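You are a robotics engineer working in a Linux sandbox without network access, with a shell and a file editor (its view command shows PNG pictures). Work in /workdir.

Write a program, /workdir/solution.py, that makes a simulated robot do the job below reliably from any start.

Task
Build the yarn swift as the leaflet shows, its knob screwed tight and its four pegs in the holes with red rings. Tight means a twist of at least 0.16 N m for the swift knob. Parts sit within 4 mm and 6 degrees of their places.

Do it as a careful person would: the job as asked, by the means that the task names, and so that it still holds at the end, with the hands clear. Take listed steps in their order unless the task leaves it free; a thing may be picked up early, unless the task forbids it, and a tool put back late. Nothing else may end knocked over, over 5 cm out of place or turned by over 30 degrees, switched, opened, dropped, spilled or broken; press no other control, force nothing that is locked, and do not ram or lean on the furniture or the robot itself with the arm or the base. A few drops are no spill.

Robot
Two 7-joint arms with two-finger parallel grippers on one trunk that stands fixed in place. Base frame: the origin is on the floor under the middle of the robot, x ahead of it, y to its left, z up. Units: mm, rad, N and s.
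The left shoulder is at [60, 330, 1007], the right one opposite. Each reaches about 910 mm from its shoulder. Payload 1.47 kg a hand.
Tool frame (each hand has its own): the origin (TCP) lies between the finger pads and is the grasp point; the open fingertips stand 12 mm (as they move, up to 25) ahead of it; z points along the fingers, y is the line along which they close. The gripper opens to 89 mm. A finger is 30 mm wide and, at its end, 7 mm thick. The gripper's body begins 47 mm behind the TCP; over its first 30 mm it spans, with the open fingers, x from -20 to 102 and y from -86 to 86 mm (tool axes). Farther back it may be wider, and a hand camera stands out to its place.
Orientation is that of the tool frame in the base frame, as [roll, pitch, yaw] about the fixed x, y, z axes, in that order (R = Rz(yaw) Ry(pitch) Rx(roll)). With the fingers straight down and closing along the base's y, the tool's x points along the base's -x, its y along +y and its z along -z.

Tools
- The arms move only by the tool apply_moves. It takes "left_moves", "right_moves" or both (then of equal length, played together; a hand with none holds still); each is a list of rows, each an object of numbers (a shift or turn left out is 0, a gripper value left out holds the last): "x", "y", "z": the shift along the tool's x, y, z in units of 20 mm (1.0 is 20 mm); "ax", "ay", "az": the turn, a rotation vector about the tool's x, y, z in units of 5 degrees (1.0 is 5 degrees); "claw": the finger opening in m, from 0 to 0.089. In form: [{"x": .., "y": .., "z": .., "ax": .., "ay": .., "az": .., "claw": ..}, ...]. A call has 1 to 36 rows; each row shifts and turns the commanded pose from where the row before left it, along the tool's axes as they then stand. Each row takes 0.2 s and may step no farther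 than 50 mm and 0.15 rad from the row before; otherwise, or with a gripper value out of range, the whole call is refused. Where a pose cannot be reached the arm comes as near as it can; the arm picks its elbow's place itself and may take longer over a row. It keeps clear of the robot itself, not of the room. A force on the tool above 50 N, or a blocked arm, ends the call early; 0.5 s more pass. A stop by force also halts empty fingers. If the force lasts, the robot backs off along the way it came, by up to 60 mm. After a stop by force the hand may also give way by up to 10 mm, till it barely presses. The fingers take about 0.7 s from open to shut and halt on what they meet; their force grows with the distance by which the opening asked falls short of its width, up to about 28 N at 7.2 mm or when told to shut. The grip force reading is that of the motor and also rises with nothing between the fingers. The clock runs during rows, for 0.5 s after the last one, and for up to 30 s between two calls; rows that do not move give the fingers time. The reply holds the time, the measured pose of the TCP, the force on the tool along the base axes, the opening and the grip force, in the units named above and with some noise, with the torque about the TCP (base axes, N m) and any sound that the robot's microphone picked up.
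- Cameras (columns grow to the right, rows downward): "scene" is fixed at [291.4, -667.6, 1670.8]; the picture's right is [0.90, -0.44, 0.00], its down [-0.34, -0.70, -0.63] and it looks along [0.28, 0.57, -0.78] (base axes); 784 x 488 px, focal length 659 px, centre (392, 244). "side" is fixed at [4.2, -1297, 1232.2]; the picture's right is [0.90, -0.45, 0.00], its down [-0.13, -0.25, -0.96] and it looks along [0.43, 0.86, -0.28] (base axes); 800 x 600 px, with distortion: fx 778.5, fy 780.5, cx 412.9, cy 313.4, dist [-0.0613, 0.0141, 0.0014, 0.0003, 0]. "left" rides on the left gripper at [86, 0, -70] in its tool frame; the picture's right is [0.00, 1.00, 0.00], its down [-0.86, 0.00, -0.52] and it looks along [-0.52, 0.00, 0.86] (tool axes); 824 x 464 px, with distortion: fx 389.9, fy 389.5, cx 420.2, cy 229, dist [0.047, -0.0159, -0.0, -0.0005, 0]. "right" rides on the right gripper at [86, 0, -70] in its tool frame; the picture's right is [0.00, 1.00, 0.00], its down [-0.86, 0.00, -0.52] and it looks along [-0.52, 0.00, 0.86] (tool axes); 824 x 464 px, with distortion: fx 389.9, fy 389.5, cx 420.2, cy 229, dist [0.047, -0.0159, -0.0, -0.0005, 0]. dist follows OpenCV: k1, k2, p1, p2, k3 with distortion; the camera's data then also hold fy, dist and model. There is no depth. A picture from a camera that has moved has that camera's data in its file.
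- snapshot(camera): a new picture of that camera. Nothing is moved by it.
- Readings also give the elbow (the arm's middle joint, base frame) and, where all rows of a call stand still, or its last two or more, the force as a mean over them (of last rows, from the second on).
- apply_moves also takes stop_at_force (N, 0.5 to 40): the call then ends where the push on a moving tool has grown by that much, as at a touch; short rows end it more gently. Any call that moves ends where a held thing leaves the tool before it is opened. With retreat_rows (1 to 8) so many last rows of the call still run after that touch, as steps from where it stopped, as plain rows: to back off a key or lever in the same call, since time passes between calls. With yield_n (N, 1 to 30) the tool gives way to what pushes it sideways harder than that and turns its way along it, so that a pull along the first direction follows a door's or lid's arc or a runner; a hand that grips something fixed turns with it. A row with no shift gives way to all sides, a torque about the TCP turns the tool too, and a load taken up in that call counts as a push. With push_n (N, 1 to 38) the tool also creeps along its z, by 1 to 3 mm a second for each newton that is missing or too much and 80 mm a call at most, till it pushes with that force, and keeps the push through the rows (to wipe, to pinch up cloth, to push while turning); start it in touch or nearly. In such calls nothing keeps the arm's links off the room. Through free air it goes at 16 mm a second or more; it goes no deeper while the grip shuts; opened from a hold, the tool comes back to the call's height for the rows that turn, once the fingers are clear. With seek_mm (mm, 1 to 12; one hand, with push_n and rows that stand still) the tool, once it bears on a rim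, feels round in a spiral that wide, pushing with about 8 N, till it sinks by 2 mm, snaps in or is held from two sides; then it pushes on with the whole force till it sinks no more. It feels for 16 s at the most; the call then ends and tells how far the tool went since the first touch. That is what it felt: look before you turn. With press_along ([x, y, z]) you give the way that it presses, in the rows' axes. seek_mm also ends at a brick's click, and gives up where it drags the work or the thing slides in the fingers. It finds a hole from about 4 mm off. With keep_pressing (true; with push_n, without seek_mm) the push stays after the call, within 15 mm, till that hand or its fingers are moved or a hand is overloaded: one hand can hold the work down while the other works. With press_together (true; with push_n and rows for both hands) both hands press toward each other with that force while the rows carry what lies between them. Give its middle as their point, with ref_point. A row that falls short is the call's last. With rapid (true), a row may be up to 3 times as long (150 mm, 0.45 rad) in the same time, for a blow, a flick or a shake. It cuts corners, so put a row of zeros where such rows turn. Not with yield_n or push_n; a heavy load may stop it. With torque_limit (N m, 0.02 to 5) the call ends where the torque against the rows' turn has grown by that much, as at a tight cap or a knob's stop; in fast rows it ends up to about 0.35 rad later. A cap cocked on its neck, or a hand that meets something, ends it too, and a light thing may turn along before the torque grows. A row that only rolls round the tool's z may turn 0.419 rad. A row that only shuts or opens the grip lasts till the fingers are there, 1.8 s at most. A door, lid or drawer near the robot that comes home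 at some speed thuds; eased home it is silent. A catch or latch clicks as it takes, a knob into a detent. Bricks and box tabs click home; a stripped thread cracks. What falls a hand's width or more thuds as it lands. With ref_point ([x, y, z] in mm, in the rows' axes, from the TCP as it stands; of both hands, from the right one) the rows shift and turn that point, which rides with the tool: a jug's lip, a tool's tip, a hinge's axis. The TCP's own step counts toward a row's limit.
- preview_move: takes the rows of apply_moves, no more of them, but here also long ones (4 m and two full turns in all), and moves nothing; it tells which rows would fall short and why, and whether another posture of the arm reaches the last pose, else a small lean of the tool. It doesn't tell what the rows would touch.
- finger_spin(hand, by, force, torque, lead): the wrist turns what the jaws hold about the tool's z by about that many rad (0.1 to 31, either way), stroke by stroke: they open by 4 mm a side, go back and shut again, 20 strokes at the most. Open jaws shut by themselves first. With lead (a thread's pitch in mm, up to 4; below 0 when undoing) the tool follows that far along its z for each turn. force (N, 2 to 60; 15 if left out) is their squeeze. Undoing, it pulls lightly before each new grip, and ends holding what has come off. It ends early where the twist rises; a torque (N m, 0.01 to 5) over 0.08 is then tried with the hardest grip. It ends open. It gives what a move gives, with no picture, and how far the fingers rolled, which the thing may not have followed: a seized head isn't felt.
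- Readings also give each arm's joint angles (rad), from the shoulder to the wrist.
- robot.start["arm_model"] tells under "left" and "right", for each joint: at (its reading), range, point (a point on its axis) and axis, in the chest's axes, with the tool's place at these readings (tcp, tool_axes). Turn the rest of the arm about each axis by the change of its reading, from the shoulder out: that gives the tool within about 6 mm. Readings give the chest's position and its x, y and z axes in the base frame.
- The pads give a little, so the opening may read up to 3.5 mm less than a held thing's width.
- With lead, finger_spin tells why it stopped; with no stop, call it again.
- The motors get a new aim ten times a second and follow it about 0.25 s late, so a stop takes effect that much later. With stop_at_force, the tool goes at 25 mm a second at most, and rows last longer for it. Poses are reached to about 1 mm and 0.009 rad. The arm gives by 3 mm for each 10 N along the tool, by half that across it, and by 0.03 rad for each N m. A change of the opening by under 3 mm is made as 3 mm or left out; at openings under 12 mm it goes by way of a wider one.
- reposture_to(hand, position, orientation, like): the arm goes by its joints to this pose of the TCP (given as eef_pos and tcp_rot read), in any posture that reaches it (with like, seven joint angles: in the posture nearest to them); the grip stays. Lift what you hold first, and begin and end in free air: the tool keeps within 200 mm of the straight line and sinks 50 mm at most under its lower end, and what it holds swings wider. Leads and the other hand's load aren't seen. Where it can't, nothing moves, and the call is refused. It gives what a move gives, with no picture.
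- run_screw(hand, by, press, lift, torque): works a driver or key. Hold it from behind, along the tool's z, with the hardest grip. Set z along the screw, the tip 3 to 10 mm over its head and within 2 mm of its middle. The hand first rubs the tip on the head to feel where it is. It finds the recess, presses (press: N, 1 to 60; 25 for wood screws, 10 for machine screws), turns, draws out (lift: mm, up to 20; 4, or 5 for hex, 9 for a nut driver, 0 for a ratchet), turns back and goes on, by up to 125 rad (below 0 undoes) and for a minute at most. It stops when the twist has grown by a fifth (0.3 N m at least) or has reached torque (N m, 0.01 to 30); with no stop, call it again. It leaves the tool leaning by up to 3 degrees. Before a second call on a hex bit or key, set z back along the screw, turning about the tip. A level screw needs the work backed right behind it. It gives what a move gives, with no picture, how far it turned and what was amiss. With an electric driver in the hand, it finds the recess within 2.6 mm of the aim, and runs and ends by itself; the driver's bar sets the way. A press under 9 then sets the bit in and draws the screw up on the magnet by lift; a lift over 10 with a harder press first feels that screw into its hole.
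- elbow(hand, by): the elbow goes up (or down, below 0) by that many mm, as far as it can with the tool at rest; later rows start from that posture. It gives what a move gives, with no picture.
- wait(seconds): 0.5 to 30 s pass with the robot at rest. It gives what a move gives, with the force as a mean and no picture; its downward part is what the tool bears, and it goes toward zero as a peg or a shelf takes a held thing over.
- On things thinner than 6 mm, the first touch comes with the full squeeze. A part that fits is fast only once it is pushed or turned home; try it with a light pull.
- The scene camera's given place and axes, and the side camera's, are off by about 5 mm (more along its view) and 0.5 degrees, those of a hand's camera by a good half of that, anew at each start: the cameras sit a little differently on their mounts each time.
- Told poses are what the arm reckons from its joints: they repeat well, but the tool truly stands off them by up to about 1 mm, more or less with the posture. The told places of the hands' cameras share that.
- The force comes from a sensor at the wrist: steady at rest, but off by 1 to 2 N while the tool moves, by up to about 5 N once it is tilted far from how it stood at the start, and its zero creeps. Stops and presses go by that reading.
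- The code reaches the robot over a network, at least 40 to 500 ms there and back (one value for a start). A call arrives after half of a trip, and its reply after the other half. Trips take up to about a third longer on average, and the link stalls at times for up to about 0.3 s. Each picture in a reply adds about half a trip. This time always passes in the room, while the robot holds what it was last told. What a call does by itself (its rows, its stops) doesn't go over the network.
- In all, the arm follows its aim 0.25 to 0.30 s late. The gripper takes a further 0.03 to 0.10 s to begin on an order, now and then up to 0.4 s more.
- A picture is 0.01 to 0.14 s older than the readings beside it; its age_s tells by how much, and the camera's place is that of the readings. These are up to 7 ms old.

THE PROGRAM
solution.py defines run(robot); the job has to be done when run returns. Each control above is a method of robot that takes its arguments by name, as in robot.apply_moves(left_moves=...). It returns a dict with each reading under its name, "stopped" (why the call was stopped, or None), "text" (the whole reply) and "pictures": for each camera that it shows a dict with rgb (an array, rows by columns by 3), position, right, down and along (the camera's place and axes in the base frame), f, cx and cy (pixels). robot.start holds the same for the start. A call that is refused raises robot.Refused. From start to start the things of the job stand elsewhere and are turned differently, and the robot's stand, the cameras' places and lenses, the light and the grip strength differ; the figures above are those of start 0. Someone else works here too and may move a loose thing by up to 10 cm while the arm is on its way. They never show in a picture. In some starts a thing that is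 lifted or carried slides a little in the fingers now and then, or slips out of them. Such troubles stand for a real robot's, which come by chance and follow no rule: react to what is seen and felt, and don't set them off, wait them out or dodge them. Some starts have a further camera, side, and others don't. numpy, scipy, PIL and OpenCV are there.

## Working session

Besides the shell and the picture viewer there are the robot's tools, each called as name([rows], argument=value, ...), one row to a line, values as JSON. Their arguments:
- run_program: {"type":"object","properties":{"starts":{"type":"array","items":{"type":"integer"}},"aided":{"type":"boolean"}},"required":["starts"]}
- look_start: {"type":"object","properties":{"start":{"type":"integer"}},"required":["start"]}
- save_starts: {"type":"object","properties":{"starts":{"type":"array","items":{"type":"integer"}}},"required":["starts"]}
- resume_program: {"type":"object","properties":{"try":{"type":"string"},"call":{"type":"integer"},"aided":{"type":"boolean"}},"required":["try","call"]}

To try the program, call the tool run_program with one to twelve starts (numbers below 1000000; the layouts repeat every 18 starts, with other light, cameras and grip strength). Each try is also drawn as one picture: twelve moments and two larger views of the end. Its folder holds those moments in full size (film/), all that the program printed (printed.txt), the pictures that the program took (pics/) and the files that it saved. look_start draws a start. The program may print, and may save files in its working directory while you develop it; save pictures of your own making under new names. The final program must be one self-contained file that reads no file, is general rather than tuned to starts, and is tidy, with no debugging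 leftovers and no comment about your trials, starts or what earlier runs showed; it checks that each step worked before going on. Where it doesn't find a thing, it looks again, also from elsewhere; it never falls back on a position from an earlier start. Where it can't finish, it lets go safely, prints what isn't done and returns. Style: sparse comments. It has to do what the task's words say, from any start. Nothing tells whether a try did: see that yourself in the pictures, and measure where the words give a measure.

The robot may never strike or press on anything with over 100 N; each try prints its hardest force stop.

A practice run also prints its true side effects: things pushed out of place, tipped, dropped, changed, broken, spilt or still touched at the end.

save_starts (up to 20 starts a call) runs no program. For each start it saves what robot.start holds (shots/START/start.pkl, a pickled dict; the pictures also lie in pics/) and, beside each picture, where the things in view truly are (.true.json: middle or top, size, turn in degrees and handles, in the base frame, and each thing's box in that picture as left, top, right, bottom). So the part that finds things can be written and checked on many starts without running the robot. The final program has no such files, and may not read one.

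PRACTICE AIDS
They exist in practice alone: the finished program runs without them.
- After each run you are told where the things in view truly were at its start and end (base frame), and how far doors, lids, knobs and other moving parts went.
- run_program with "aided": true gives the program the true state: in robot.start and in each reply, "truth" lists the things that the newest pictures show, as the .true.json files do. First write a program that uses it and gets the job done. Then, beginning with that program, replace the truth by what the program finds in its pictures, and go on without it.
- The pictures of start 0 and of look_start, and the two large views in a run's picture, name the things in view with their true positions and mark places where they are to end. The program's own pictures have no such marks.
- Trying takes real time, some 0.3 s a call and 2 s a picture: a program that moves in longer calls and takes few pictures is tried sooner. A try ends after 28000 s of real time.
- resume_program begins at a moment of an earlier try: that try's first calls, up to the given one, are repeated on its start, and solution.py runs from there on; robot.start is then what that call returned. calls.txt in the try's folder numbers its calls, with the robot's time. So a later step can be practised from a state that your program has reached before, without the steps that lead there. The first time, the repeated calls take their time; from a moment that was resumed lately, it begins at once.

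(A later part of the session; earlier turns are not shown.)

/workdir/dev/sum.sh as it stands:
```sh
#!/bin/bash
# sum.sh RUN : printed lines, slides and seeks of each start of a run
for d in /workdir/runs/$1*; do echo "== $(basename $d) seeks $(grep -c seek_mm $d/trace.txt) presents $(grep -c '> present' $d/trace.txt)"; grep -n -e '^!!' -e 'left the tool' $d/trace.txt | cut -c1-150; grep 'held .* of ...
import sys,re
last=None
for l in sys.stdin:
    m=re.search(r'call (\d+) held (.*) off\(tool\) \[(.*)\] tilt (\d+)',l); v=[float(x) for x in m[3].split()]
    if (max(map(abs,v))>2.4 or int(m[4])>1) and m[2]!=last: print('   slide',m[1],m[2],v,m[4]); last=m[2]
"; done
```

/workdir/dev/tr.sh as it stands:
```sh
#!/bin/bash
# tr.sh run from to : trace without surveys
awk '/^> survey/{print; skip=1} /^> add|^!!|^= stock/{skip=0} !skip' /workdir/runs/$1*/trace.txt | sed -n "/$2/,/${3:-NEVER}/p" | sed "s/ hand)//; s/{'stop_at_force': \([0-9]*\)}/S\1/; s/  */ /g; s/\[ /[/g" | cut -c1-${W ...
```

run_program(starts=[77,78,79,80,81,82,83,84,85,86,87,88], aided=true)

```text
start 77: the program ran to its end; ended at 832 s after 324 calls; force stops 0; side effects: none; picture: runs/044_start77/film.png
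truly, at the start (base frame, mm): swift base middle [591.0, -53.0, 758.0], turned 142.0 degrees; bearing ring middle [428.0, 73.0, 728.0], turned -85.0 degrees; lower swift arm middle [568.0, 186.0, 730.0], turned 175.0 degrees; upper swift arm middle [615.0, -317.0, 730.0], turned 5.0 degrees; swift peg middle [551.0, 97.0, 783.0], turned -76.0 degrees; swift peg middle [613.0, 112.0, 783.0], turned -76.0 degrees; swift peg middle [480.0, -203.0, 783.0], turned -107.0 degrees; swift peg middle [541.0, -222.0, 783.0], turned -107.0 degrees; swift knob middle [368.0, -19.0, 729.0], turned 114.0 degrees; peg block middle [582.0, 104.0, 732.0], turned -76.0 degrees; peg block middle [511.0, -213.0, 732.0], turned -107.0 degrees; braiding stand leg middle [630.0, -471.0, 821.0], turned -90.0 degrees
truly, at the end (base frame, mm): swift base middle [589.0, -52.0, 758.0], turned 142.0 degrees; bearing ring middle [590.0, -52.0, 758.0], turned -86.0 degrees; lower swift arm middle [589.0, -52.0, 776.0], turned 125.0 degrees; upper swift arm middle [589.0, -52.0, 776.0], turned 35.0 degrees; swift peg middle [657.0, -147.0, 825.0], turned -89.0 degrees; swift peg middle [521.0, 44.0, 825.0], turned -92.0 degrees; swift peg middle [685.0, 15.0, 825.0], turned -88.0 degrees; swift peg middle [494.0, -119.0, 825.0], turned -65.0 degrees; swift knob middle [589.0, -52.0, 796.0], turned 131.0 degrees; braiding stand top middle [480.0, -505.0, 743.0], turned -90.0 degrees; braiding stand leg middle [630.0, -471.0, 821.0], turned -90.0 degrees; braiding stand leg middle [630.0, -539.0, 821.0], turned -90.0 degrees; rest block middle [480.0, -505.0, 727.0], turned -90.0 degrees; braiding stand leg middle [690.0, -471.0, 821.0], turned -90.0 degrees; braiding stand leg middle [690.0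, -539.0, 821.0], turned -90.0 degrees; large counterweight middle [415.0, -680.0, 726.0], turned -90.0 degrees
The swift is built, its knob is tight and its four pegs are in the red-ringed holes.

start 78: the program ran to its end; ended at 723 s after 325 calls; force stops 0; side effects: none; picture: runs/044_start78/film.png
truly, at the start (base frame, mm): swift base middle [472.0, -66.0, 758.0], turned -89.0 degrees; bearing ring middle [610.0, -35.0, 728.0], turned 104.0 degrees; lower swift arm middle [526.0, 219.0, 730.0], turned 179.0 degrees; upper swift arm middle [483.0, -318.0, 730.0], turned -20.0 degrees; swift peg middle [571.0, 130.0, 783.0], turned -126.0 degrees; swift peg middle [623.0, 93.0, 783.0], turned -126.0 degrees; swift peg middle [475.0, -187.0, 783.0], turned -95.0 degrees; swift peg middle [539.0, -192.0, 783.0], turned -95.0 degrees; swift knob middle [603.0, -106.0, 729.0], turned 20.0 degrees; peg block middle [597.0, 112.0, 732.0], turned -126.0 degrees; peg block middle [507.0, -190.0, 732.0], turned -95.0 degrees; braiding stand leg middle [580.0, -471.0, 821.0], turned -90.0 degrees; braiding stand leg middle [640.0, -471.0, 821.0], turned -90.0 degrees; braiding stand top middle [430.0, -505.0, 743.0], turned -90.0 degrees; leaflet middle [799.0, -159.0, 853.0], turned -82.0 degrees; rest block middle [430.0, -505.0, 727.0], turned -90.0 degrees
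truly, at the end (base frame, mm): swift base middle [472.0, -66.0, 758.0], turned -89.0 degrees; bearing ring middle [472.0, -66.0, 758.0], turned 125.0 degrees; lower swift arm middle [472.0, -66.0, 776.0], turned 142.0 degrees; upper swift arm middle [472.0, -66.0, 776.0], turned 52.0 degrees; swift peg middle [544.0, 26.0, 825.0], turned -116.0 degrees; swift peg middle [380.0, 7.0, 825.0], turned 156.0 degrees; swift peg middle [564.0, -138.0, 825.0], turned -73.0 degrees; swift peg middle [400.0, -158.0, 825.0], turned 16.0 degrees; swift knob middle [472.0, -66.0, 796.0], turned 4.0 degrees; braiding stand leg middle [580.0, -471.0, 821.0], turned -90.0 degrees; braiding stand leg middle [580.0, -539.0, 821.0], turned -90.0 degrees; braiding stand top middle [430.0, -505.0, 743.0], turned -90.0 degrees; rest block middle [430.0, -505.0, 727.0], turned -90.0 degrees; braiding stand leg middle [640.0, -471.0, 821.0], turned -90.0 degrees; braiding stand leg middle [640.0, -539.0, 821.0], turned -90.0 degrees; leg block middle [610.0, -505.0, 733.0], turned -90.0 degrees
The swift is built, its knob is tight and its four pegs are in the red-ringed holes.

start 79: the program ran to its end; ended at 736 s after 329 calls; force stops 0; side effects: none; picture: runs/044_start79/film.png
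truly, at the start (base frame, mm): swift base middle [595.0, -78.0, 758.0], turned 178.0 degrees; bearing ring middle [488.0, 63.0, 728.0], turned 74.0 degrees; lower swift arm middle [554.0, 146.0, 730.0], turned -1.0 degrees; upper swift arm middle [415.0, -145.0, 730.0], turned -96.0 degrees; swift peg middle [591.0, 80.0, 783.0], turned -103.0 degrees; swift peg middle [653.0, 66.0, 783.0], turned -103.0 degrees; swift peg middle [615.0, -263.0, 783.0], turned -84.0 degrees; swift peg middle [679.0, -256.0, 783.0], turned -84.0 degrees; swift knob middle [596.0, -191.0, 729.0], turned 147.0 degrees; peg block middle [622.0, 73.0, 732.0], turned -103.0 degrees; peg block middle [647.0, -260.0, 732.0], turned -84.0 degrees; braiding stand leg middle [630.0, -521.0, 821.0], turned -90.0 degrees
truly, at the end (base frame, mm): swift base middle [595.0, -78.0, 758.0], turned 177.0 degrees; bearing ring middle [595.0, -78.0, 758.0], turned 43.0 degrees; lower swift arm middle [595.0, -78.0, 776.0], turned -50.0 degrees; upper swift arm middle [595.0, -78.0, 776.0], turned -140.0 degrees; swift peg middle [505.0, -153.0, 825.0], turned -151.0 degrees; swift peg middle [520.0, 12.0, 825.0], turned -107.0 degrees; swift peg middle [670.0, -168.0, 825.0], turned -62.0 degrees; swift peg middle [685.0, -3.0, 825.0], turned -65.0 degrees; swift knob middle [595.0, -78.0, 796.0], turned 123.0 degrees; braiding stand top middle [480.0, -555.0, 743.0], turned -90.0 degrees; braiding stand leg middle [630.0, -521.0, 821.0], turned -90.0 degrees; rest block middle [480.0, -555.0, 727.0], turned -90.0 degrees; braiding stand leg middle [630.0, -589.0, 821.0], turned -90.0 degrees; braiding stand leg middle [690.0, -521.0, 821.0], turned -90.0 degrees; braiding stand leg middle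 [690.0, -589.0, 821.0], turned -90.0 degrees; large counterweight middle [415.0, -730.0, 726.0], turned -90.0 degrees
The swift is built, its knob is tight and its four pegs are in the red-ringed holes.

start 80: the program ran to its end; ended at 727 s after 321 calls; force stops 0; side effects: none; picture: runs/044_start80/film.png
truly, at the start (base frame, mm): swift base middle [427.0, 6.0, 758.0], turned 179.0 degrees; bearing ring middle [453.0, -135.0, 728.0], turned -89.0 degrees; lower swift arm middle [598.0, 152.0, 730.0], turned 0.0 degrees; upper swift arm middle [524.0, -347.0, 730.0], turned 157.0 degrees; swift peg middle [563.0, -66.0, 783.0], turned -58.0 degrees; swift peg middle [617.0, -32.0, 783.0], turned -58.0 degrees; swift peg middle [458.0, -200.0, 783.0], turned -88.0 degrees; swift peg middle [522.0, -198.0, 783.0], turned -88.0 degrees; swift knob middle [639.0, -169.0, 729.0], turned -37.0 degrees; peg block middle [490.0, -199.0, 732.0], turned -88.0 degrees; peg block middle [590.0, -49.0, 732.0], turned -58.0 degrees
truly, at the end (base frame, mm): swift base middle [427.0, 5.0, 758.0], turned 179.0 degrees; bearing ring middle [427.0, 5.0, 758.0], turned -139.0 degrees; lower swift arm middle [427.0, 5.0, 776.0], turned -66.0 degrees; upper swift arm middle [427.0, 5.0, 776.0], turned -156.0 degrees; swift peg middle [379.0, 112.0, 825.0], turned -32.0 degrees; swift peg middle [475.0, -101.0, 825.0], turned -74.0 degrees; swift peg middle [320.0, -42.0, 825.0], turned -58.0 degrees; swift peg middle [534.0, 53.0, 825.0], turned -74.0 degrees; swift knob middle [427.0, 5.0, 796.0], turned -8.0 degrees; braiding stand top middle [480.0, -555.0, 743.0], turned -90.0 degrees; braiding stand leg middle [630.0, -521.0, 821.0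], turned -90.0 degrees; rest block middle [480.0, -555.0, 727.0], turned -90.0 degrees; braiding stand leg middle [630.0, -589.0, 821.0], turned -90.0 degrees; braiding stand leg middle [690.0, -521.0, 821.0], turned -90.0 degrees; braiding stand leg middle [690.0, -589.0, 821.0], turned -90.0 degrees; large counterweight middle [415.0, -730.0, 726.0], turned -90.0 degrees
The swift is built, its knob is tight and its four pegs are in the red-ringed holes.

start 81: the program ran to its end; ended at 741 s after 332 calls; force stops 0; side effects: none; picture: runs/044_start81/film.png
truly, at the start (base frame, mm): swift base middle [602.0, -63.0, 758.0], turned 156.0 degrees; bearing ring middle [528.0, 134.0, 728.0], turned 11.0 degrees; lower swift arm middle [589.0, 212.0, 730.0], turned 0.0 degrees; upper swift arm middle [577.0, -332.0, 730.0], turned 15.0 degrees; swift peg middle [620.0, 113.0, 783.0], turned -111.0 degrees; swift peg middle [680.0, 90.0, 783.0], turned -111.0 degrees; swift peg middle [582.0, -218.0, 783.0], turned -91.0 degrees; swift peg middle [646.0, -219.0, 783.0], turned -91.0 degrees; swift knob middle [456.0, -94.0, 729.0], turned 76.0 degrees; peg block middle [614.0, -219.0, 732.0], turned -91.0 degrees; braiding stand leg middle [630.0, -471.0, 821.0], turned -90.0 degrees; peg block middle [650.0, 102.0, 732.0], turned -111.0 degrees; braiding stand top middle [480.0, -505.0, 743.0], turned -90.0 degrees
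truly, at the end (base frame, mm): swift base middle [602.0, -64.0, 758.0], turned 154.0 degrees; bearing ring middle [602.0, -64.0, 758.0], turned -1.0 degrees; lower swift arm middle [602.0, -64.0, 776.0], turned -50.0 degrees; upper swift arm middle [602.0, -64.0, 776.0], turned 40.0 degrees; swift peg middle [692.0, 11.0, 825.0], turned -122.0 degrees; swift peg middle [528.0, 27.0, 825.0], turned -121.0 degrees; swift peg middle [512.0, -138.0, 825.0], turned -84.0 degrees; swift peg middle [677.0, -154.0, 825.0], turned -108.0 degrees; swift knob middle [602.0, -64.0, 796.0], turned 77.0 degrees; braiding stand top middle [480.0, -505.0, 743.0], turned -90.0 degrees; braiding stand leg middle [630.0, -471.0, 821.0], turned -90.0 degrees; braiding stand leg middle [630.0, -539.0, 821.0], turned -90.0 degrees; rest block middle [480.0, -505.0, 727.0], turned -90.0 degrees; braiding stand leg middle [690.0, -471.0, 821.0], turned -90.0 degrees; braiding stand leg middle [690.0, -539.0, 821.0], turned -90.0 degrees; large counterweight middle [415.0, -680.0, 726.0], turned -90.0 degrees
The swift is built, its knob is tight and its four pegs are in the red-ringed holes.

start 82: the program ran to its end; ended at 830 s after 332 calls; force stops 0; side effects: none; picture: runs/044_start82/film.png
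truly, at the start (base frame, mm): swift base middle [674.0, -105.0, 758.0], turned 133.0 degrees; bearing ring middle [494.0, -62.0, 728.0], turned 142.0 degrees; lower swift arm middle [597.0, 143.0, 730.0], turned -3.0 degrees; upper swift arm middle [619.0, -400.0, 730.0], turned -9.0 degrees; swift peg middle [533.0, 53.0, 783.0], turned -74.0 degrees; swift peg middle [595.0, 70.0, 783.0], turned -74.0 degrees; swift peg middle [605.0, -281.0, 783.0], turned -84.0 degrees; swift peg middle [668.0, -274.0, 783.0], turned -84.0 degrees; swift knob middle [487.0, -202.0, 729.0], turned 165.0 degrees; peg block middle [637.0, -278.0, 732.0], turned -84.0 degrees; peg block middle [564.0, 62.0, 732.0], turned -74.0 degrees; braiding stand leg middle [680.0, -521.0, 821.0], turned -90.0 degrees; braiding stand top middle [530.0, -555.0, 743.0], turned -90.0 degrees; braiding stand leg middle [740.0, -521.0, 821.0], turned -90.0 degrees; rest block middle [530.0, -555.0, 727.0], turned -90.0 degrees; braiding stand leg middle [680.0, -589.0, 821.0], turned -90.0 degrees
truly, at the end (base frame, mm): swift base middle [674.0, -105.0, 758.0], turned 132.0 degrees; bearing ring middle [674.0, -105.0, 758.0], turned 140.0 degrees; lower swift arm middle [675.0, -105.0, 776.0], turned -47.0 degrees; upper swift arm middle [675.0, -105.0, 776.0], turned 43.0 degrees; swift peg middle [760.0, -25.0, 825.0], turned -21.0 degrees; swift peg middle [589.0, -185.0, 825.0], turned -104.0 degrees; swift peg middle [754.0, -191.0, 825.0], turned -92.0 degrees; swift peg middle [595.0, -20.0, 825.0], turned -59.0 degrees; swift knob middle [674.0, -105.0, 796.0], turned 168.0 degrees; braiding stand top middle [530.0, -555.0, 743.0], turned -90.0 degrees; rest block middle [530.0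, -555.0, 727.0], turned -90.0 degrees; braiding stand leg middle [680.0, -521.0, 821.0], turned -90.0 degrees; braiding stand leg middle [680.0, -589.0, 821.0], turned -90.0 degrees; large counterweight middle [465.0, -730.0, 726.0], turned -90.0 degrees; braiding stand leg middle [740.0, -521.0, 821.0], turned -90.0 degrees; braiding stand leg middle [740.0, -589.0, 821.0], turned -90.0 degrees
The swift is built, its knob is tight and its four pegs are in the red-ringed holes.

start 83: the program ran to its end; ended at 827 s after 376 calls; force stops 0; side effects: none; picture: runs/044_start83/film.png
truly, at the start (base frame, mm): swift base middle [548.0, -60.0, 758.0], turned -87.0 degrees; bearing ring middle [583.0, 198.0, 728.0], turned -33.0 degrees; lower swift arm middle [661.0, 18.0, 730.0], turned 89.0 degrees; upper swift arm middle [554.0, -301.0, 730.0], turned -169.0 degrees; swift peg middle [470.0, 90.0, 783.0], turned -74.0 degrees; swift peg middle [532.0, 108.0, 783.0], turned -74.0 degrees; swift peg middle [547.0, -205.0, 783.0], turned -91.0 degrees; swift peg middle [611.0, -206.0, 783.0], turned -91.0 degrees; swift knob middle [389.0, 59.0, 729.0], turned 27.0 degrees; peg block middle [579.0, -205.0, 732.0], turned -91.0 degrees; peg block middle [501.0, 99.0, 732.0], turned -74.0 degrees; braiding stand leg middle [630.0, -471.0, 821.0], turned -90.0 degrees; braiding stand top middle [480.0, -505.0, 743.0], turned -90.0 degrees; braiding stand leg middle [690.0, -471.0, 821.0], turned -90.0 degrees; rest block middle [480.0, -505.0, 727.0], turned -90.0 degrees; braiding stand leg middle [630.0, -539.0, 821.0], turned -90.0 degrees
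truly, at the end (base frame, mm): swift base middle [548.0, -60.0, 758.0], turned -87.0 degrees; bearing ring middle [548.0, -59.0, 758.0], turned -84.0 degrees; lower swift arm middle [548.0, -59.0, 776.0], turned 157.0 degrees; upper swift arm middle [548.0, -60.0, 776.0], turned -114.0 degrees; swift peg middle [501.0, -166.0, 825.0], turned -55.0 degrees; swift peg middle [595.0, 48.0, 825.0], turned -59.0 degrees; swift peg middle [656.0, -106.0, 825.0], turned -59.0 degrees; swift peg middle [441.0, -13.0, 825.0], turned -57.0 degrees; swift knob middle [548.0, -60.0, 796.0], turned 37.0 degrees; braiding stand top middle [480.0, -505.0, 743.0], turned -90.0 degrees; braiding stand leg middle [630.0, -471.0, 821.0], turned -90.0 degrees; braiding stand leg middle [630.0, -539.0, 821.0], turned -90.0 degrees; rest block middle [480.0, -505.0, 727.0], turned -90.0 degrees; braiding stand leg middle [690.0, -471.0, 821.0], turned -90.0 degrees; braiding stand leg middle [690.0, -539.0, 821.0], turned -90.0 degrees; large counterweight middle [415.0, -680.0, 726.0], turned -90.0 degrees
Setback: the upper arm has slipped out of the fingers.
The swift is built, its knob is tight and its four pegs are in the red-ringed holes.

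start 84: the program ran to its end; ended at 839 s after 345 calls; force stops 0; side effects: none; picture: runs/044_start84/film.png
truly, at the start (base frame, mm): swift base middle [569.0, -80.0, 758.0], turned -75.0 degrees; bearing ring middle [401.0, -205.0, 728.0], turned -160.0 degrees; lower swift arm middle [535.0, 157.0, 730.0], turned -3.0 degrees; upper swift arm middle [577.0, -334.0, 730.0], turned 175.0 degrees; swift peg middle [617.0, 65.0, 783.0], turned -100.0 degrees; swift peg middle [680.0, 54.0, 783.0], turned -100.0 degrees; swift peg middle [522.0, -229.0, 783.0], turned -103.0 degrees; swift peg middle [584.0, -243.0, 783.0], turned -103.0 degrees; swift knob middle [430.0, 68.0, 729.0], turned 34.0 degrees; peg block middle [553.0, -236.0, 732.0], turned -103.0 degrees; peg block middle [648.0, 59.0, 732.0], turned -100.0 degrees
truly, at the end (base frame, mm): swift base middle [568.0, -79.0, 758.0], turned -75.0 degrees; bearing ring middle [568.0, -78.0, 758.0], turned -144.0 degrees; lower swift arm middle [568.0, -79.0, 776.0], turned -65.0 degrees; upper swift arm middle [568.0, -79.0, 776.0], turned -155.0 degrees; swift peg middle [519.0, 27.0, 825.0], turned -87.0 degrees; swift peg middle [462.0, -127.0, 825.0], turned -122.0 degrees; swift peg middle [617.0, -185.0, 825.0], turned -80.0 degrees; swift peg middle [674.0, -30.0, 825.0], turned -11.0 degrees; swift knob middle [568.0, -79.0, 796.0], turned 41.0 degrees; braiding stand top middle [480.0, -555.0, 743.0], turned -90.0 degrees; braiding stand leg middle [630.0, -521.0, 821.0], turned -90.0 degrees; rest block middle [480.0, -555.0, 727.0], turned -90.0 degrees; braiding stand leg middle [630.0, -589.0, 821.0], turned -90.0 degrees; braiding stand leg middle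 [690.0, -521.0, 821.0], turned -90.0 degrees; braiding stand leg middle [690.0, -589.0, 821.0], turned -90.0 degrees; large counterweight middle [415.0, -730.0, 726.0], turned -90.0 degrees
The swift is built, its knob is tight and its four pegs are in the red-ringed holes.

start 85: the program ran to its end; ended at 1802 s after 914 calls; force stops 0; side effects: none; picture: runs/044_start85/film.png
truly, at the start (base frame, mm): swift base middle [570.0, 32.0, 758.0], turned -74.0 degrees; bearing ring middle [706.0, 91.0, 728.0], turned -126.0 degrees; lower swift arm middle [603.0, 293.0, 730.0], turned 0.0 degrees; upper swift arm middle [562.0, -236.0, 730.0], turned -179.0 degrees; swift peg middle [567.0, 221.0, 783.0], turned -113.0 degrees; swift peg middle [626.0, 197.0, 783.0], turned -113.0 degrees; swift peg middle [638.0, -111.0, 783.0], turned -92.0 degrees; swift peg middle [702.0, -113.0, 783.0], turned -92.0 degrees; swift knob middle [559.0, -107.0, 729.0], turned -2.0 degrees; braiding stand leg middle [680.0, -371.0, 821.0], turned -90.0 degrees; braiding stand leg middle [740.0, -371.0, 821.0], turned -90.0 degrees; braiding stand leg middle [680.0, -439.0, 821.0], turned -90.0 degrees; braiding stand top middle [530.0, -405.0, 743.0], turned -90.0 degrees; peg block middle [670.0, -112.0, 732.0], turned -92.0 degrees; braiding stand leg middle [740.0, -439.0, 821.0], turned -90.0 degrees; rest block middle [530.0, -405.0, 727.0], turned -90.0 degrees
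truly, at the end (base frame, mm): swift base middle [570.0, 33.0, 758.0], turned -73.0 degrees; bearing ring middle [570.0, 32.0, 758.0], turned -139.0 degrees; lower swift arm middle [570.0, 33.0, 776.0], turned -49.0 degrees; upper swift arm middle [570.0, 33.0, 776.0], turned -139.0 degrees; swift peg middle [658.0, 111.0, 825.0], turned -127.0 degrees; swift peg middle [483.0, -45.0, 825.0], turned -150.0 degrees; swift peg middle [412.0, 86.0, 729.0], turned -171.0 degrees; swift peg middle [493.0, 121.0, 825.0], turned -111.0 degrees; swift knob middle [570.0, 33.0, 796.0], turned 10.0 degrees; braiding stand top middle [530.0, -405.0, 743.0], turned -90.0 degrees; large counterweight middle [465.0, -580.0, 726.0], turned -90.0 degrees; rest block middle [530.0, -405.0, 727.0], turned -90.0 degrees; braiding stand leg middle [680.0, -439.0, 821.0], turned -90.0 degrees; braiding stand leg middle [680.0, -371.0, 821.0], turned -90.0 degrees; braiding stand leg middle [740.0, -439.0, 821.0], turned -90.0 degrees; braiding stand base middle [630.0, -625.0, 747.0], turned -90.0 degrees
Setback: the fingers do not close squarely on the upper arm.
Setback: the upper arm has slipped out of the fingers.
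Setback: the upper arm is not seen in its seat.
Setback: the upper arm is not where it was.
Setback: the peg is not seen in its seat.
Setback: the peg is not between the fingers.
Setback: the peg is not where it was.
Setback: the peg is not where it was.
Setback: the peg is not where it was.
Setback: the peg is not where it was.
Setback: the peg is not where it was.
Setback: the peg is not where it was.
Setback: the peg is not where it was.
Not done: peg not on

start 86: the program ran to its end; ended at 689 s after 326 calls; force stops 0; side effects: none; picture: runs/044_start86/film.png
truly, at the start (base frame, mm): swift base middle [616.0, -87.0, 758.0], turned 70.0 degrees; bearing ring middle [487.0, -279.0, 728.0], turned -13.0 degrees; lower swift arm middle [633.0, 162.0, 730.0], turned -6.0 degrees; upper swift arm middle [592.0, -362.0, 730.0], turned -171.0 degrees; swift peg middle [660.0, 65.0, 783.0], turned -93.0 degrees; swift peg middle [724.0, 62.0, 783.0], turned -93.0 degrees; swift peg middle [616.0, -257.0, 783.0], turned -90.0 degrees; swift peg middle [680.0, -257.0, 783.0], turned -90.0 degrees; swift knob middle [473.0, -75.0, 729.0], turned -140.0 degrees; peg block middle [648.0, -257.0, 732.0], turned -90.0 degrees; braiding stand leg middle [680.0, -521.0, 821.0], turned -90.0 degrees; braiding stand leg middle [740.0, -521.0, 821.0], turned -90.0 degrees; leaflet middle [904.0, -195.0, 853.0], turned -95.0 degrees; braiding stand leg middle [680.0, -589.0, 821.0], turned -90.0 degrees; peg block middle [692.0, 63.0, 732.0], turned -93.0 degrees; braiding stand top middle [530.0, -555.0, 743.0], turned -90.0 degrees
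truly, at the end (base frame, mm): swift base middle [615.0, -87.0, 758.0], turned 70.0 degrees; bearing ring middle [615.0, -87.0, 758.0], turned 46.0 degrees; lower swift arm middle [616.0, -87.0, 776.0], turned -51.0 degrees; upper swift arm middle [616.0, -87.0, 776.0], turned -141.0 degrees; swift peg middle [542.0, 4.0, 825.0], turned -108.0 degrees; swift peg middle [707.0, -13.0, 825.0], turned -63.0 degrees; swift peg middle [525.0, -160.0, 825.0], turned -63.0 degrees; swift peg middle [689.0, -178.0, 825.0], turned -131.0 degrees; swift knob middle [615.0, -87.0, 796.0], turned -147.0 degrees; braiding stand top middle [530.0, -555.0, 743.0], turned -90.0 degrees; rest block middle [530.0, -555.0, 727.0], turned -90.0 degrees; braiding stand leg middle [680.0, -521.0, 821.0], turned -90.0 degrees; braiding stand leg middle [680.0, -589.0, 821.0], turned -90.0 degrees; large counterweight middle [465.0, -730.0, 726.0], turned -90.0 degrees; braiding stand leg middle [740.0, -521.0, 821.0], turned -90.0 degrees; braiding stand leg middle [740.0, -589.0, 821.0], turned -90.0 degrees
The swift is built, its knob is tight and its four pegs are in the red-ringed holes.

start 87: the program ran to its end; ended at 727 s after 323 calls; force stops 0; side effects: none; picture: runs/044_start87/film.png
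truly, at the start (base frame, mm): swift base middle [554.0, -72.0, 758.0], turned 10.0 degrees; bearing ring middle [437.0, -267.0, 728.0], turned 168.0 degrees; lower swift arm middle [561.0, 207.0, 730.0], turned -4.0 degrees; upper swift arm middle [569.0, -357.0, 730.0], turned -169.0 degrees; swift peg middle [631.0, 93.0, 783.0], turned -80.0 degrees; swift peg middle [694.0, 104.0, 783.0], turned -80.0 degrees; swift peg middle [536.0, -241.0, 783.0], turned -76.0 degrees; swift peg middle [599.0, -226.0, 783.0], turned -76.0 degrees; swift knob middle [401.0, 17.0, 729.0], turned 53.0 degrees; peg block middle [663.0, 99.0, 732.0], turned -80.0 degrees; peg block middle [568.0, -233.0, 732.0], turned -76.0 degrees; braiding stand leg middle [630.0, -471.0, 821.0], turned -90.0 degrees
truly, at the end (base frame, mm): swift base middle [554.0, -72.0, 758.0], turned 8.0 degrees; bearing ring middle [553.0, -72.0, 758.0], turned -124.0 degrees; lower swift arm middle [554.0, -72.0, 776.0], turned -52.0 degrees; upper swift arm middle [554.0, -72.0, 776.0], turned -142.0 degrees; swift peg middle [461.0, -144.0, 825.0], turned -124.0 degrees; swift peg middle [646.0, 0.0, 825.0], turned -92.0 degrees; swift peg middle [625.0, -165.0, 825.0], turned -68.0 degrees; swift peg middle [482.0, 20.0, 825.0], turned -86.0 degrees; swift knob middle [554.0, -72.0, 796.0], turned 52.0 degrees; braiding stand top middle [480.0, -505.0, 743.0], turned -90.0 degrees; braiding stand leg middle [630.0, -471.0, 821.0], turned -90.0 degrees; braiding stand leg middle [630.0, -539.0, 821.0], turned -90.0 degrees; rest block middle [480.0, -505.0, 727.0], turned -90.0 degrees; braiding stand leg middle [690.0, -471.0, 821.0], turned -90.0 degrees; braiding stand leg middle [690.0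, -539.0, 821.0], turned -90.0 degrees; large counterweight middle [415.0, -680.0, 726.0], turned -90.0 degrees
The swift is built, its knob is tight and its four pegs are in the red-ringed holes.

start 88: the program ran to its end; ended at 876 s after 353 calls; force stops 0; side effects: none; picture: runs/044_start88/film.png
truly, at the start (base frame, mm): swift base middle [683.0, -1.0, 758.0], turned -80.0 degrees; bearing ring middle [524.0, 52.0, 728.0], turned -162.0 degrees; lower swift arm middle [648.0, 243.0, 730.0], turned 1.0 degrees; upper swift arm middle [646.0, -290.0, 730.0], turned 2.0 degrees; swift peg middle [584.0, 169.0, 783.0], turned -113.0 degrees; swift peg middle [643.0, 144.0, 783.0], turned -113.0 degrees; swift peg middle [680.0, -174.0, 783.0], turned -93.0 degrees; swift peg middle [743.0, -178.0, 783.0], turned -93.0 degrees; swift knob middle [503.0, -154.0, 729.0], turned -45.0 degrees; peg block middle [613.0, 156.0, 732.0], turned -113.0 degrees; peg block middle [712.0, -176.0, 732.0], turned -93.0 degrees; braiding stand top middle [580.0, -455.0, 743.0], turned -90.0 degrees; rest block middle [580.0, -455.0, 727.0], turned -90.0 degrees; braiding stand leg middle [730.0, -421.0, 821.0], turned -90.0 degrees
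truly, at the end (base frame, mm): swift base middle [683.0, -1.0, 758.0], turned -82.0 degrees; bearing ring middle [682.0, -1.0, 758.0], turned -155.0 degrees; lower swift arm middle [683.0, -1.0, 776.0], turned 59.0 degrees; upper swift arm middle [682.0, -1.0, 776.0], turned -30.0 degrees; swift peg middle [742.0, 100.0, 825.0], turned -113.0 degrees; swift peg middle [582.0, 58.0, 825.0], turned -116.0 degrees; swift peg middle [623.0, -102.0, 825.0], turned -87.0 degrees; swift peg middle [783.0, -61.0, 825.0], turned -85.0 degrees; swift knob middle [683.0, -1.0, 796.0], turned -34.0 degrees; braiding stand top middle [580.0, -455.0, 743.0], turned -90.0 degrees; rest block middle [580.0, -455.0, 727.0], turned -90.0 degrees; large counterweight middle [515.0, -630.0, 726.0], turned -90.0 degrees; braiding stand leg middle [730.0, -489.0, 821.0], turned -90.0 degrees; braiding stand leg middle [730.0, -421.0, 821.0], turned -90.0 degrees; braiding stand leg middle [790.0, -489.0, 821.0], turned -90.0 degrees
The swift is built, its knob is tight and its four pegs are in the red-ringed holes.
```

```bash
cd /workdir && dev/sum.sh 044 | head -70; W=200 dev/tr.sh 044_start85 '> add upper' '> add knob' | grep -v "agree\|swing" | cut -c1-230 | head -130
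```

```text
== 044_start77 seeks 2 presents 8
464:!! The swift is built, its knob is tight and its four pegs are in the red-ringed holes.
== 044_start78 seeks 2 presents 8
465:!! The swift is built, its knob is tight and its four pegs are in the red-ringed holes.
== 044_start79 seeks 2 presents 8
467:!! The swift is built, its knob is tight and its four pegs are in the red-ringed holes.
   slide 97 lower swift arm [-2.3, 0.0, 6.3] 4
== 044_start80 seeks 0 presents 8
469:!! The swift is built, its knob is tight and its four pegs are in the red-ringed holes.
== 044_start81 seeks 1 presents 8
472:!! The swift is built, its knob is tight and its four pegs are in the red-ringed holes.
== 044_start82 seeks 1 presents 8
470:!! The swift is built, its knob is tight and its four pegs are in the red-ringed holes.
== 044_start83 seeks 1 presents 9
185:  #119 219s r [ 519.1 -294.6  882.5] F [-0.6 -0.9 -0.6] op 0.0  row 5 (right hand): the held thing left the tool heard: thud
186:!! Setback: the upper arm has slipped out of the fingers.
542:!! The swift is built, its knob is tight and its four pegs are in the red-ringed holes.
== 044_start84 seeks 3 presents 9
499:!! The swift is built, its knob is tight and its four pegs are in the red-ringed holes.
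   slide 86 bearing ring [0.4, -0.6, 0.5] 4
== 044_start85 seeks 6 presents 11
368:!! Setback: the fingers do not close squarely on the upper arm.
590:  #161 303s r [ 592.2 -234.7  776.2] F [ 0.2 -0.2  0.4] op 0.0  row 8 (right hand): the held thing left the tool 
591:!! Setback: the upper arm has slipped out of the fingers.
869:!! Setback: the upper arm is not seen in its seat.
1528:!! Setback: the upper arm is not where it was.
1966:!! Setback: the peg is not seen in its seat.
2099:!! Setback: the peg is not between the fingers.
2214:!! Setback: the peg is not where it was.
2433:!! Setback: the peg is not where it was.
2554:!! Setback: the peg is not where it was.
2648:!! Setback: the peg is not where it was.
2732:!! Setback: the peg is not where it was.
2817:!! Setback: the peg is not where it was.
2900:!! Setback: the peg is not where it was.
2904:!! Not done: peg not on
   slide 97 lower swift arm [-1.1, -0.8, 4.2] 2
   slide 208 upper swift arm [2.2, -0.4, -3.3] 2
   slide 494 swift peg [4.4, -0.6, -8.8] 1
== 044_start86 seeks 1 presents 8
465:!! The swift is built, its knob is tight and its four pegs are in the red-ringed holes.
== 044_start87 seeks 2 presents 8
461:!! The swift is built, its knob is tight and its four pegs are in the red-ringed holes.
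== 044_start88 seeks 1 presents 8
496:!! The swift is built, its knob is tight and its four pegs are in the red-ringed holes.
   slide 110 lower swift arm [2.5, 0.9, 0.5] 0
> add upper arm (after call 104)
> pick right (after call 104)
 #105 197s l [599.3 5.6 1019.1] F [-0.2 0.8 -0.1] op 42.6 
 #107 203s l [399.5 479.8 1039.8] F [-0. 0.2 0.5] op 42.6 
 #109 208s r [526.2 -234.5 829.5] F [-0.3 0.1 0.4] op 33.4 
 pic 21 call 111 j [0.2 0.2 0. 2.2 -0. 0.7 0.2]
 fit upper arm/1 1 [565.6 -237.5 720.9] 0.6 moved [2.3 -3.5 -0. ] lean 0.0 44/105
 #112 211s r [528.9 -238.3 829.3] F [-0.3 -0.1 0.5] op 33.4 
 #113 219s r [528.7 -238.1 757.2] F [-0.1 -0.1 0.5] op 33.4 S6 
 #114 221s r [528.8 -237.9 749.3] F [-0.2 -0.1 0.5] op 33.4 S6 
 pic 22 call 116 j [0.2 0.4 0. 2.2 -0. 0.5 0.2]
 #117 224s r [528.7 -238. 749.3] F [-0.3 0.1 0.7] op 28.1 
> let_go right upper arm (after call 117)
 #118 225s r [528.9 -238.1 749.3] F [-0.2 0.1 0.5] op 34.6 
 #119 227s r [529. -238. 819.1] F [-0.4 0.1 0.7] op 34.6 
!! Setback: the fingers do not close squarely on the upper arm.
 #120 229s r [528.5 -237.9 1020.1] F [-0.3 -0.3 -0.1] op 34.6 
 #122 232s r [400.4 -480.3 1040.3] F [-0.3 -0.1 0.5] op 34.6 
> survey (after call 122)
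= stock 6 3 [('peg', [626.0, 196.0, 784.0], 0), ('peg', [567.0, 221.0, 784.0], 0), ('peg', [702.0, -115.0, 784.0], 0), ('peg', [640.0, -112.0, 782.0], -26), ('upper arm', [564.0, -235.0, 724.0], 1), (
> add upper arm (after call 150)
> pick right (after call 150)
 #152 285s r [595.7 -230.9 824.8] F [0.5 -0.1 0.1] op 41.4 
 pic 29 call 154 j [0.3 0.3 -0.1 2.2 -0.3 0.3 0.4]
 fit upper arm 1 [561.6 -236.7 713.5] 0.9 moved [-2.2 -1.1 -0.1] lean 2.0 164/205
 #155 287s r [593.6 -232.1 825. ] F [0. -0.4 0.4] op 41.4 
 #156 295s r [592.2 -234.9 755.4] F [-0.2 -0.4 0.7] op 41.4 S6 
 #157 297s r [592.7 -234.7 747.7] F [-1.3 -0.6 3.9] op 41.4 S6 
 pic 30 call 159 j [0.3 0.5 -0.1 2.2 -0.3 0.1 0.5]
 #160 301s r [592.9 -233.1 748.7] F [-0.7 0.4 4.7] op 28.1 
 #161 303s r [592.2 -234.7 776.2] F [0.2 -0.2 0.4] op 0.0 row 8 (right: the held thing left the tool 
!! Setback: the upper arm has slipped out of the fingers.
 #162 305s r [591.6 -234.2 1019.3] F [0.3 -0.4 0.2] op 0.0 
 #164 308s r [400.1 -480. 1040.5] F [-0.2 0.1 0.3] op 0.0 
> survey (after call 164)
= stock 6 3 [('peg', [626.0, 195.0, 784.0], 0), ('peg', [567.0, 220.0, 784.0], 0), ('peg', [640.0, -109.0, 775.0], -5), ('peg', [702.0, -116.0, 781.0], -26), ('upper arm', [564.0, -234.0, 723.0], 3), 
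> add upper arm (after call 192)
> pick right (after call 192)
 #194 362s r [521.4 -234.2 824.7] F [0.5 -0.2 0.6] op 41.4 
 pic 37 call 196 j [0.3 0.1 -0.1 2.5 -0.3 0.2 0.4]
 fit upper arm 1 [562.5 -235.2 713.3] 2.5 moved [-1.3 -1.1 -0.1] lean 1.0 153/201
 #197 364s r [520.1 -234.5 824.8] F [0.4 -0.1 0.3] op 41.4 
 #198 366s r [520.3 -235.9 824.8] F [0.2 0. 0.4] op 41.4 
 #199 367s r [520.1 -234.5 824.8] F [0.2 -0.3 0.5] op 41.4 
 #200 375s r [519.3 -236.5 755.7] F [0.2 -0.5 0.5] op 41.4 S6 
 #201 377s r [519.1 -236.2 747.5] F [-1. -0.9 4. ] op 41.4 S6 
 pic 38 call 203 j [0.4 0.4 -0.3 2.5 -0.4 -0.1 0.5]
 #204 380s r [519.7 -234.8 748.3] F [-0.5 0.6 5.5] op 28.1 
 #205 382s r [518.4 -236.6 775.7] F [0.2 -0.3 -0.6] op 28.1 
> present right (after call 205)
 #206 386s r [540.3 -1.4 857.7] F [0.4 0.4 -0.6] op 28.1 
 pic 39 call 208 held upper swift arm off(tool) [2.2 -0.4 -3.3] tilt 2 j [0.4 0.3 0.2 2.1 0.1 0.4 -0.4]
 fit upper arm 1 [566.3 31.5 818.9] 50.2 moved [-0.5 1.4 -4.3] lean 2.1 54/76
 fit upper arm 1 [566.3 31.5 818.9] 50.2 moved [-0.5 1.4 -0.3] lean 2.1 53/76
 fit upper arm 1 [566.3 31.5 818.9] 50.2 moved [-0.5 1.4 3.7] lean 2.1 53/76
 fit upper arm 1 [566.3 31.5 818.9] 50.3 moved [-0.5 1.4 7.7] lean 2.2 47/80
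 in hand [-0.5 1.4 -4.3] [-0. 2. 0.1]
 fit lower arm 1 [573.8 28.5 766.8] 140.1 moved [-4.7 -0.7 -0.2] lean 0.0 113/276
 #209 389s r [545.1 -6.1 840.7] F [0.4 0.2 -0.4] op 28.1 
 #210 390s r [546.7 -5.6 840.6] F [0.3 -0. -0.3] op 28.1 
 #211 396s r [548.1 -4.9 815.4] F [0.5 0.2 0.9] op 28.1 {'stop_at_force': 2.5} row 25 (right: FORCE 
 #212 397s r [548.1 -4.9 815.4] F [0.6 0.2 1.2] op 28.1 {'stop_at_force': 2.5} row 3 (right: FORCE 
 #213 415s r [543.9 -5.6 814.8] F [-0.1 -0.3 2.6] op 28.1 {'push_n': 3, 'seek_mm': 2} the right tool went since the first touch: [-4.1, -0.9, -0.5]
 #214 416s r [544.3 -6.1 814.5] F [0.2 -0.1 1. ] op 28.1 {'stop_at_force': 2.5} row 4 (right: FORCE 
 #215 417s r [543.9 -5.9 814.3] F [0.4 0. 1.1] op 28.1 {'stop_at_force': 2.5} row 4 (right: FORCE 
 #216 426s r [544.3 -5. 806.3] F [0.1 -0.4 2.1] op 28.1 {'push_n': 3, 'seek_mm': 2} row 3 (right: it sank and bears again, or is held from two sides the right tool went since the first touch: [0.1, 0.
 #217 427s r [544.2 -5.1 806.2] F [0.9 0.1 1. ] op 28.1 {'stop_at_force': 2.5} row 4 (right: FORCE 
 #218 429s r [544.2 -5.1 806. ] F [0.8 0. 0.8] op 28.1 {'stop_at_force': 2.5} row 4 (right: FORCE 
> let_go right upper arm (after call 218)
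 #219 430s r [544.3 -5.1 806.1] F [0.5 -0.2 0.7] op 42.6 
 #220 432s r [544.2 -4.5 876.4] F [0.2 -0.1 0.8] op 42.6 
 pic 40 call 222 j [0.3 0.3 0.3 2.1 0.1 0.4 -0.5]
 fit lower arm 1 [569.9 34.3 766.9] -125.1 moved [-2. -6.8 -0. ] lean 0.0 69/195
 fit lower arm 1 [575. 28.7 766.7] -35.2 moved [0.8 0.9 -0.2] lean 0.0 153/336
 fit upper arm 1 [572.2 30.7 766.6] -127.0 moved [-0.1 -3.4 -0.3] lean 0.4 25/198
!! Setback: the upper arm is not seen in its seat.
 #223 435s r [544.9 -4.8 1020.2] F [0.3 -0.1 0.5] op 42.6 
 #225 438s r [399.6 -480.1 1039.6] F [-0.2 -0.1 0.7] op 42.6 
> survey (after call 225)
= stock 6 3 [('peg', [626.0, 196.0, 784.0], 0), ('peg', [567.0, 221.0, 784.0], 0), ('peg', [702.0, -115.0, 784.0], 0), ('peg', [640.0, -109.0, 774.0], 4), ('knob', [559.0, -107.0, 730.0], 0)]
 #255 492s l [480.2 40. 1020. ] F [-0.3 -0. 0. ] op 88.9 
 pic 47 call 257 j [0.8 0.1 -0. 1.8 -0.4 1.3 1.8]
 #259 497s l [659.8 39.8 1019.9] F [-0.5 -0.9 -0.1] op 88.9 
 pic 48 call 261 j [0.9 0.8 -0.5 1. -0.2 1.4 1.5]
 #263 503s l [540.1 269.9 1020.1] F [-0.6 -0.7 0.3] op 88.9 
 pic 49 call 265 j [-0.1 -0.1 0.4 2.1 -0.5 1. 1.5]
 #267 509s l [399.8 480.2 1039.9] F [-0.1 0.6 0.4] op 88.9 
 #269 514s r [480.3 -150.7 1019.9] F [0.4 -0.2 0.6] op 88.9 
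 pic 50 call 271 j [0.3 -0.3 0. 2.3 0.3 0.9 -0.8]
 #273 519s r [660.1 -150.1 1020.4] F [0.5 -0.1 0.6] op 88.9 
 pic 51 call 275 j [-0.1 0.2 0.3 1.8 0.4 0.8 -1. ]
 #277 524s r [540.2 -369.7 1020.2] F [0.5 0.1 0.6] op 88.9 
 pic 52 call 279 j [0.3 -0.1 -0.5 2.1 0.5 1. -1.5]
 #281 529s r [400.4 -480.1 1039.7] F [0. 0.1 0.5] op 88.9 
 fit lower arm 12 [570. 31.6 767.2] 144.7 moved [0.2 -0.1 0.3] lean 0.0 1194/2125
 fit upper arm 12 [570.2 31.7 774.4] -124.7 moved [-0.1 0.1 7.5] lean 8.1 1053/2427
 fit upper arm 12 [567.8 16.8 721. ] -126.2 moved [-1.4 -1.6 0.1] lean 0.0 222/2831
 fit knob 12 [558.3 -107.4 720.9] -0.0 moved [-1.7 0.6 0. ] lean 0.0 458/978
 fit knob 12 [524.1 -410.3 720.9] 0.0 moved [-5.9 -5.3 -0. ] lean 0.0 32/312
 fit knob 12 [548. 215.2 720.9] 0.0 moved [3. -0.8 -0. ] lean 0.0 154/778
 fit knob 12 [674.2 -349.4 720.9] 0.0 moved [0.2 1.6 -0. ] lean 0.0 109/695
 fit knob 12 [622.4 -123.8 720.9] -0.0 moved [-0.6 -0.8 -0. ] lean 0.0 158/955
 fit knob 12 [623.3 -97.9 720.9] -0.0 moved [0.3 -1.9 0. ] lean 0.0 177/1035
 fit peg 12 [567.2 220.6 730.9] -0.0 moved [-1.8 4.6 -0. ] lean 0.0 392/456
 fit peg 12 [702. -114.6 730.9] -0.0 moved [-2. -0.6 -0. ] lean 0.0 342/609
 fit peg 12 [638. -109.9 730.9] -0.0 moved [0. -1.9 0. ] lean 0.0 301/763
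 fit peg 12 [625.9 195.5 730.9] 0.0 moved [-0.1 -2.5 -0. ] lean 0.0 398/457
 fit peg 12 [665.7 -33.2 730.9] -0.0 moved [-5.3 2.8 -0. ] lean 0.0 93/667
 fit peg 12 [503. -69.3 730.9] 0.0 moved [-3. -0.3 0. ] lean 0.0 94/750
 fit peg 12 [479.7 97.3 730.9] -0.0 moved [0.7 -7.7 -0. ] lean 0.0 113/449
 fit peg 12 [541.5 -514.1 730.9] 0.0 moved [-3.5 -1.1 0. ] lean 0.0 34/233
 fit peg 12 [702. -114.3 732.5] 1.2 moved [-2. -0.3 1.6] lean 0.7 329/595
 fit peg 12 [638.4 -109.4 722.8] 10.5 moved [0.4 -1.4 -8.1] lean 0.3 327/792
 fit peg 12 [662.9 -42.4 736. ] -18.1 moved [-8.1 -6.4 5. ] lean 10.5 163/655
 fit peg 12 [501.6 -62.1 715.6] -5.4 moved [-4.4 6.9 -15.3] lean 4.2 196/830
 fit peg 12 [472. 104.5 743.8] 31.1 moved [-7. -0.5 12.9] lean 6.9 137/386
 fit peg 12 [533.5 -528.5 697.3] -10.2 moved [-11.5 -15.5 -33.6] lean 6.5 93/289
 fit peg 12 [625.8 -528.5 696.9] -0.1 moved [2.8 -15.5 -34. ] lean 4.5 50/171
 fit peg 12 [688.7 -519.5 726.3] 0.9 moved [2.7 -0.5 -4.6] lean 0.6 36/259
 fit peg 12 [706.1 -113. 732. ] -4.5 moved [-17.5 1. 4.1] lean 5.3 202/600
 fit peg 12 [705.7 -107.1 735. ] 73.4 moved [-12. 2. 5.1] lean 9.9 176/615
 fit peg 12 [699.9 -109.5 738. ] 127.1 moved [-11.7 1.3 8.2] lean 9.4 171/609
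 fit peg 12 [701.8 -113.6 733.7] -177.0 moved [-16.8 -0.4 5.6] lean 0.5 310/594
 fit peg 12 [699.3 -121.7 734. ] -139.1 moved [-10.3 -0.3 3.4] lean 11.5 146/603
 fit peg 12 [712.4 -127.5 730.2] -56.4 moved [-5.4 0.5 -2.8] lean 18.3 95/606
 fit peg 12 [640.7 -109.2 735.2] 38.5 moved [-15.8 -1.2 6.8] lean 5.4 247/752
 fit peg 12 [645.3 -87.4 723.9] 65.7 moved [-2.5 4. -10.7] lean 20.7 186/863
 fit peg 12 [637.2 -108.3 727.4] 144.3 moved [-21. 0.8 0.6] lean 3.7 328/765
 fit peg 12 [634.2 -109. 736.7] -175.1 moved [-14.1 1. 7.8] lean 5.3 267/712
 fit peg 12 [637.1 -114.4 731.5] -119.0 moved [-14.1 2.4 2.2] lean 8.1 251/757
```

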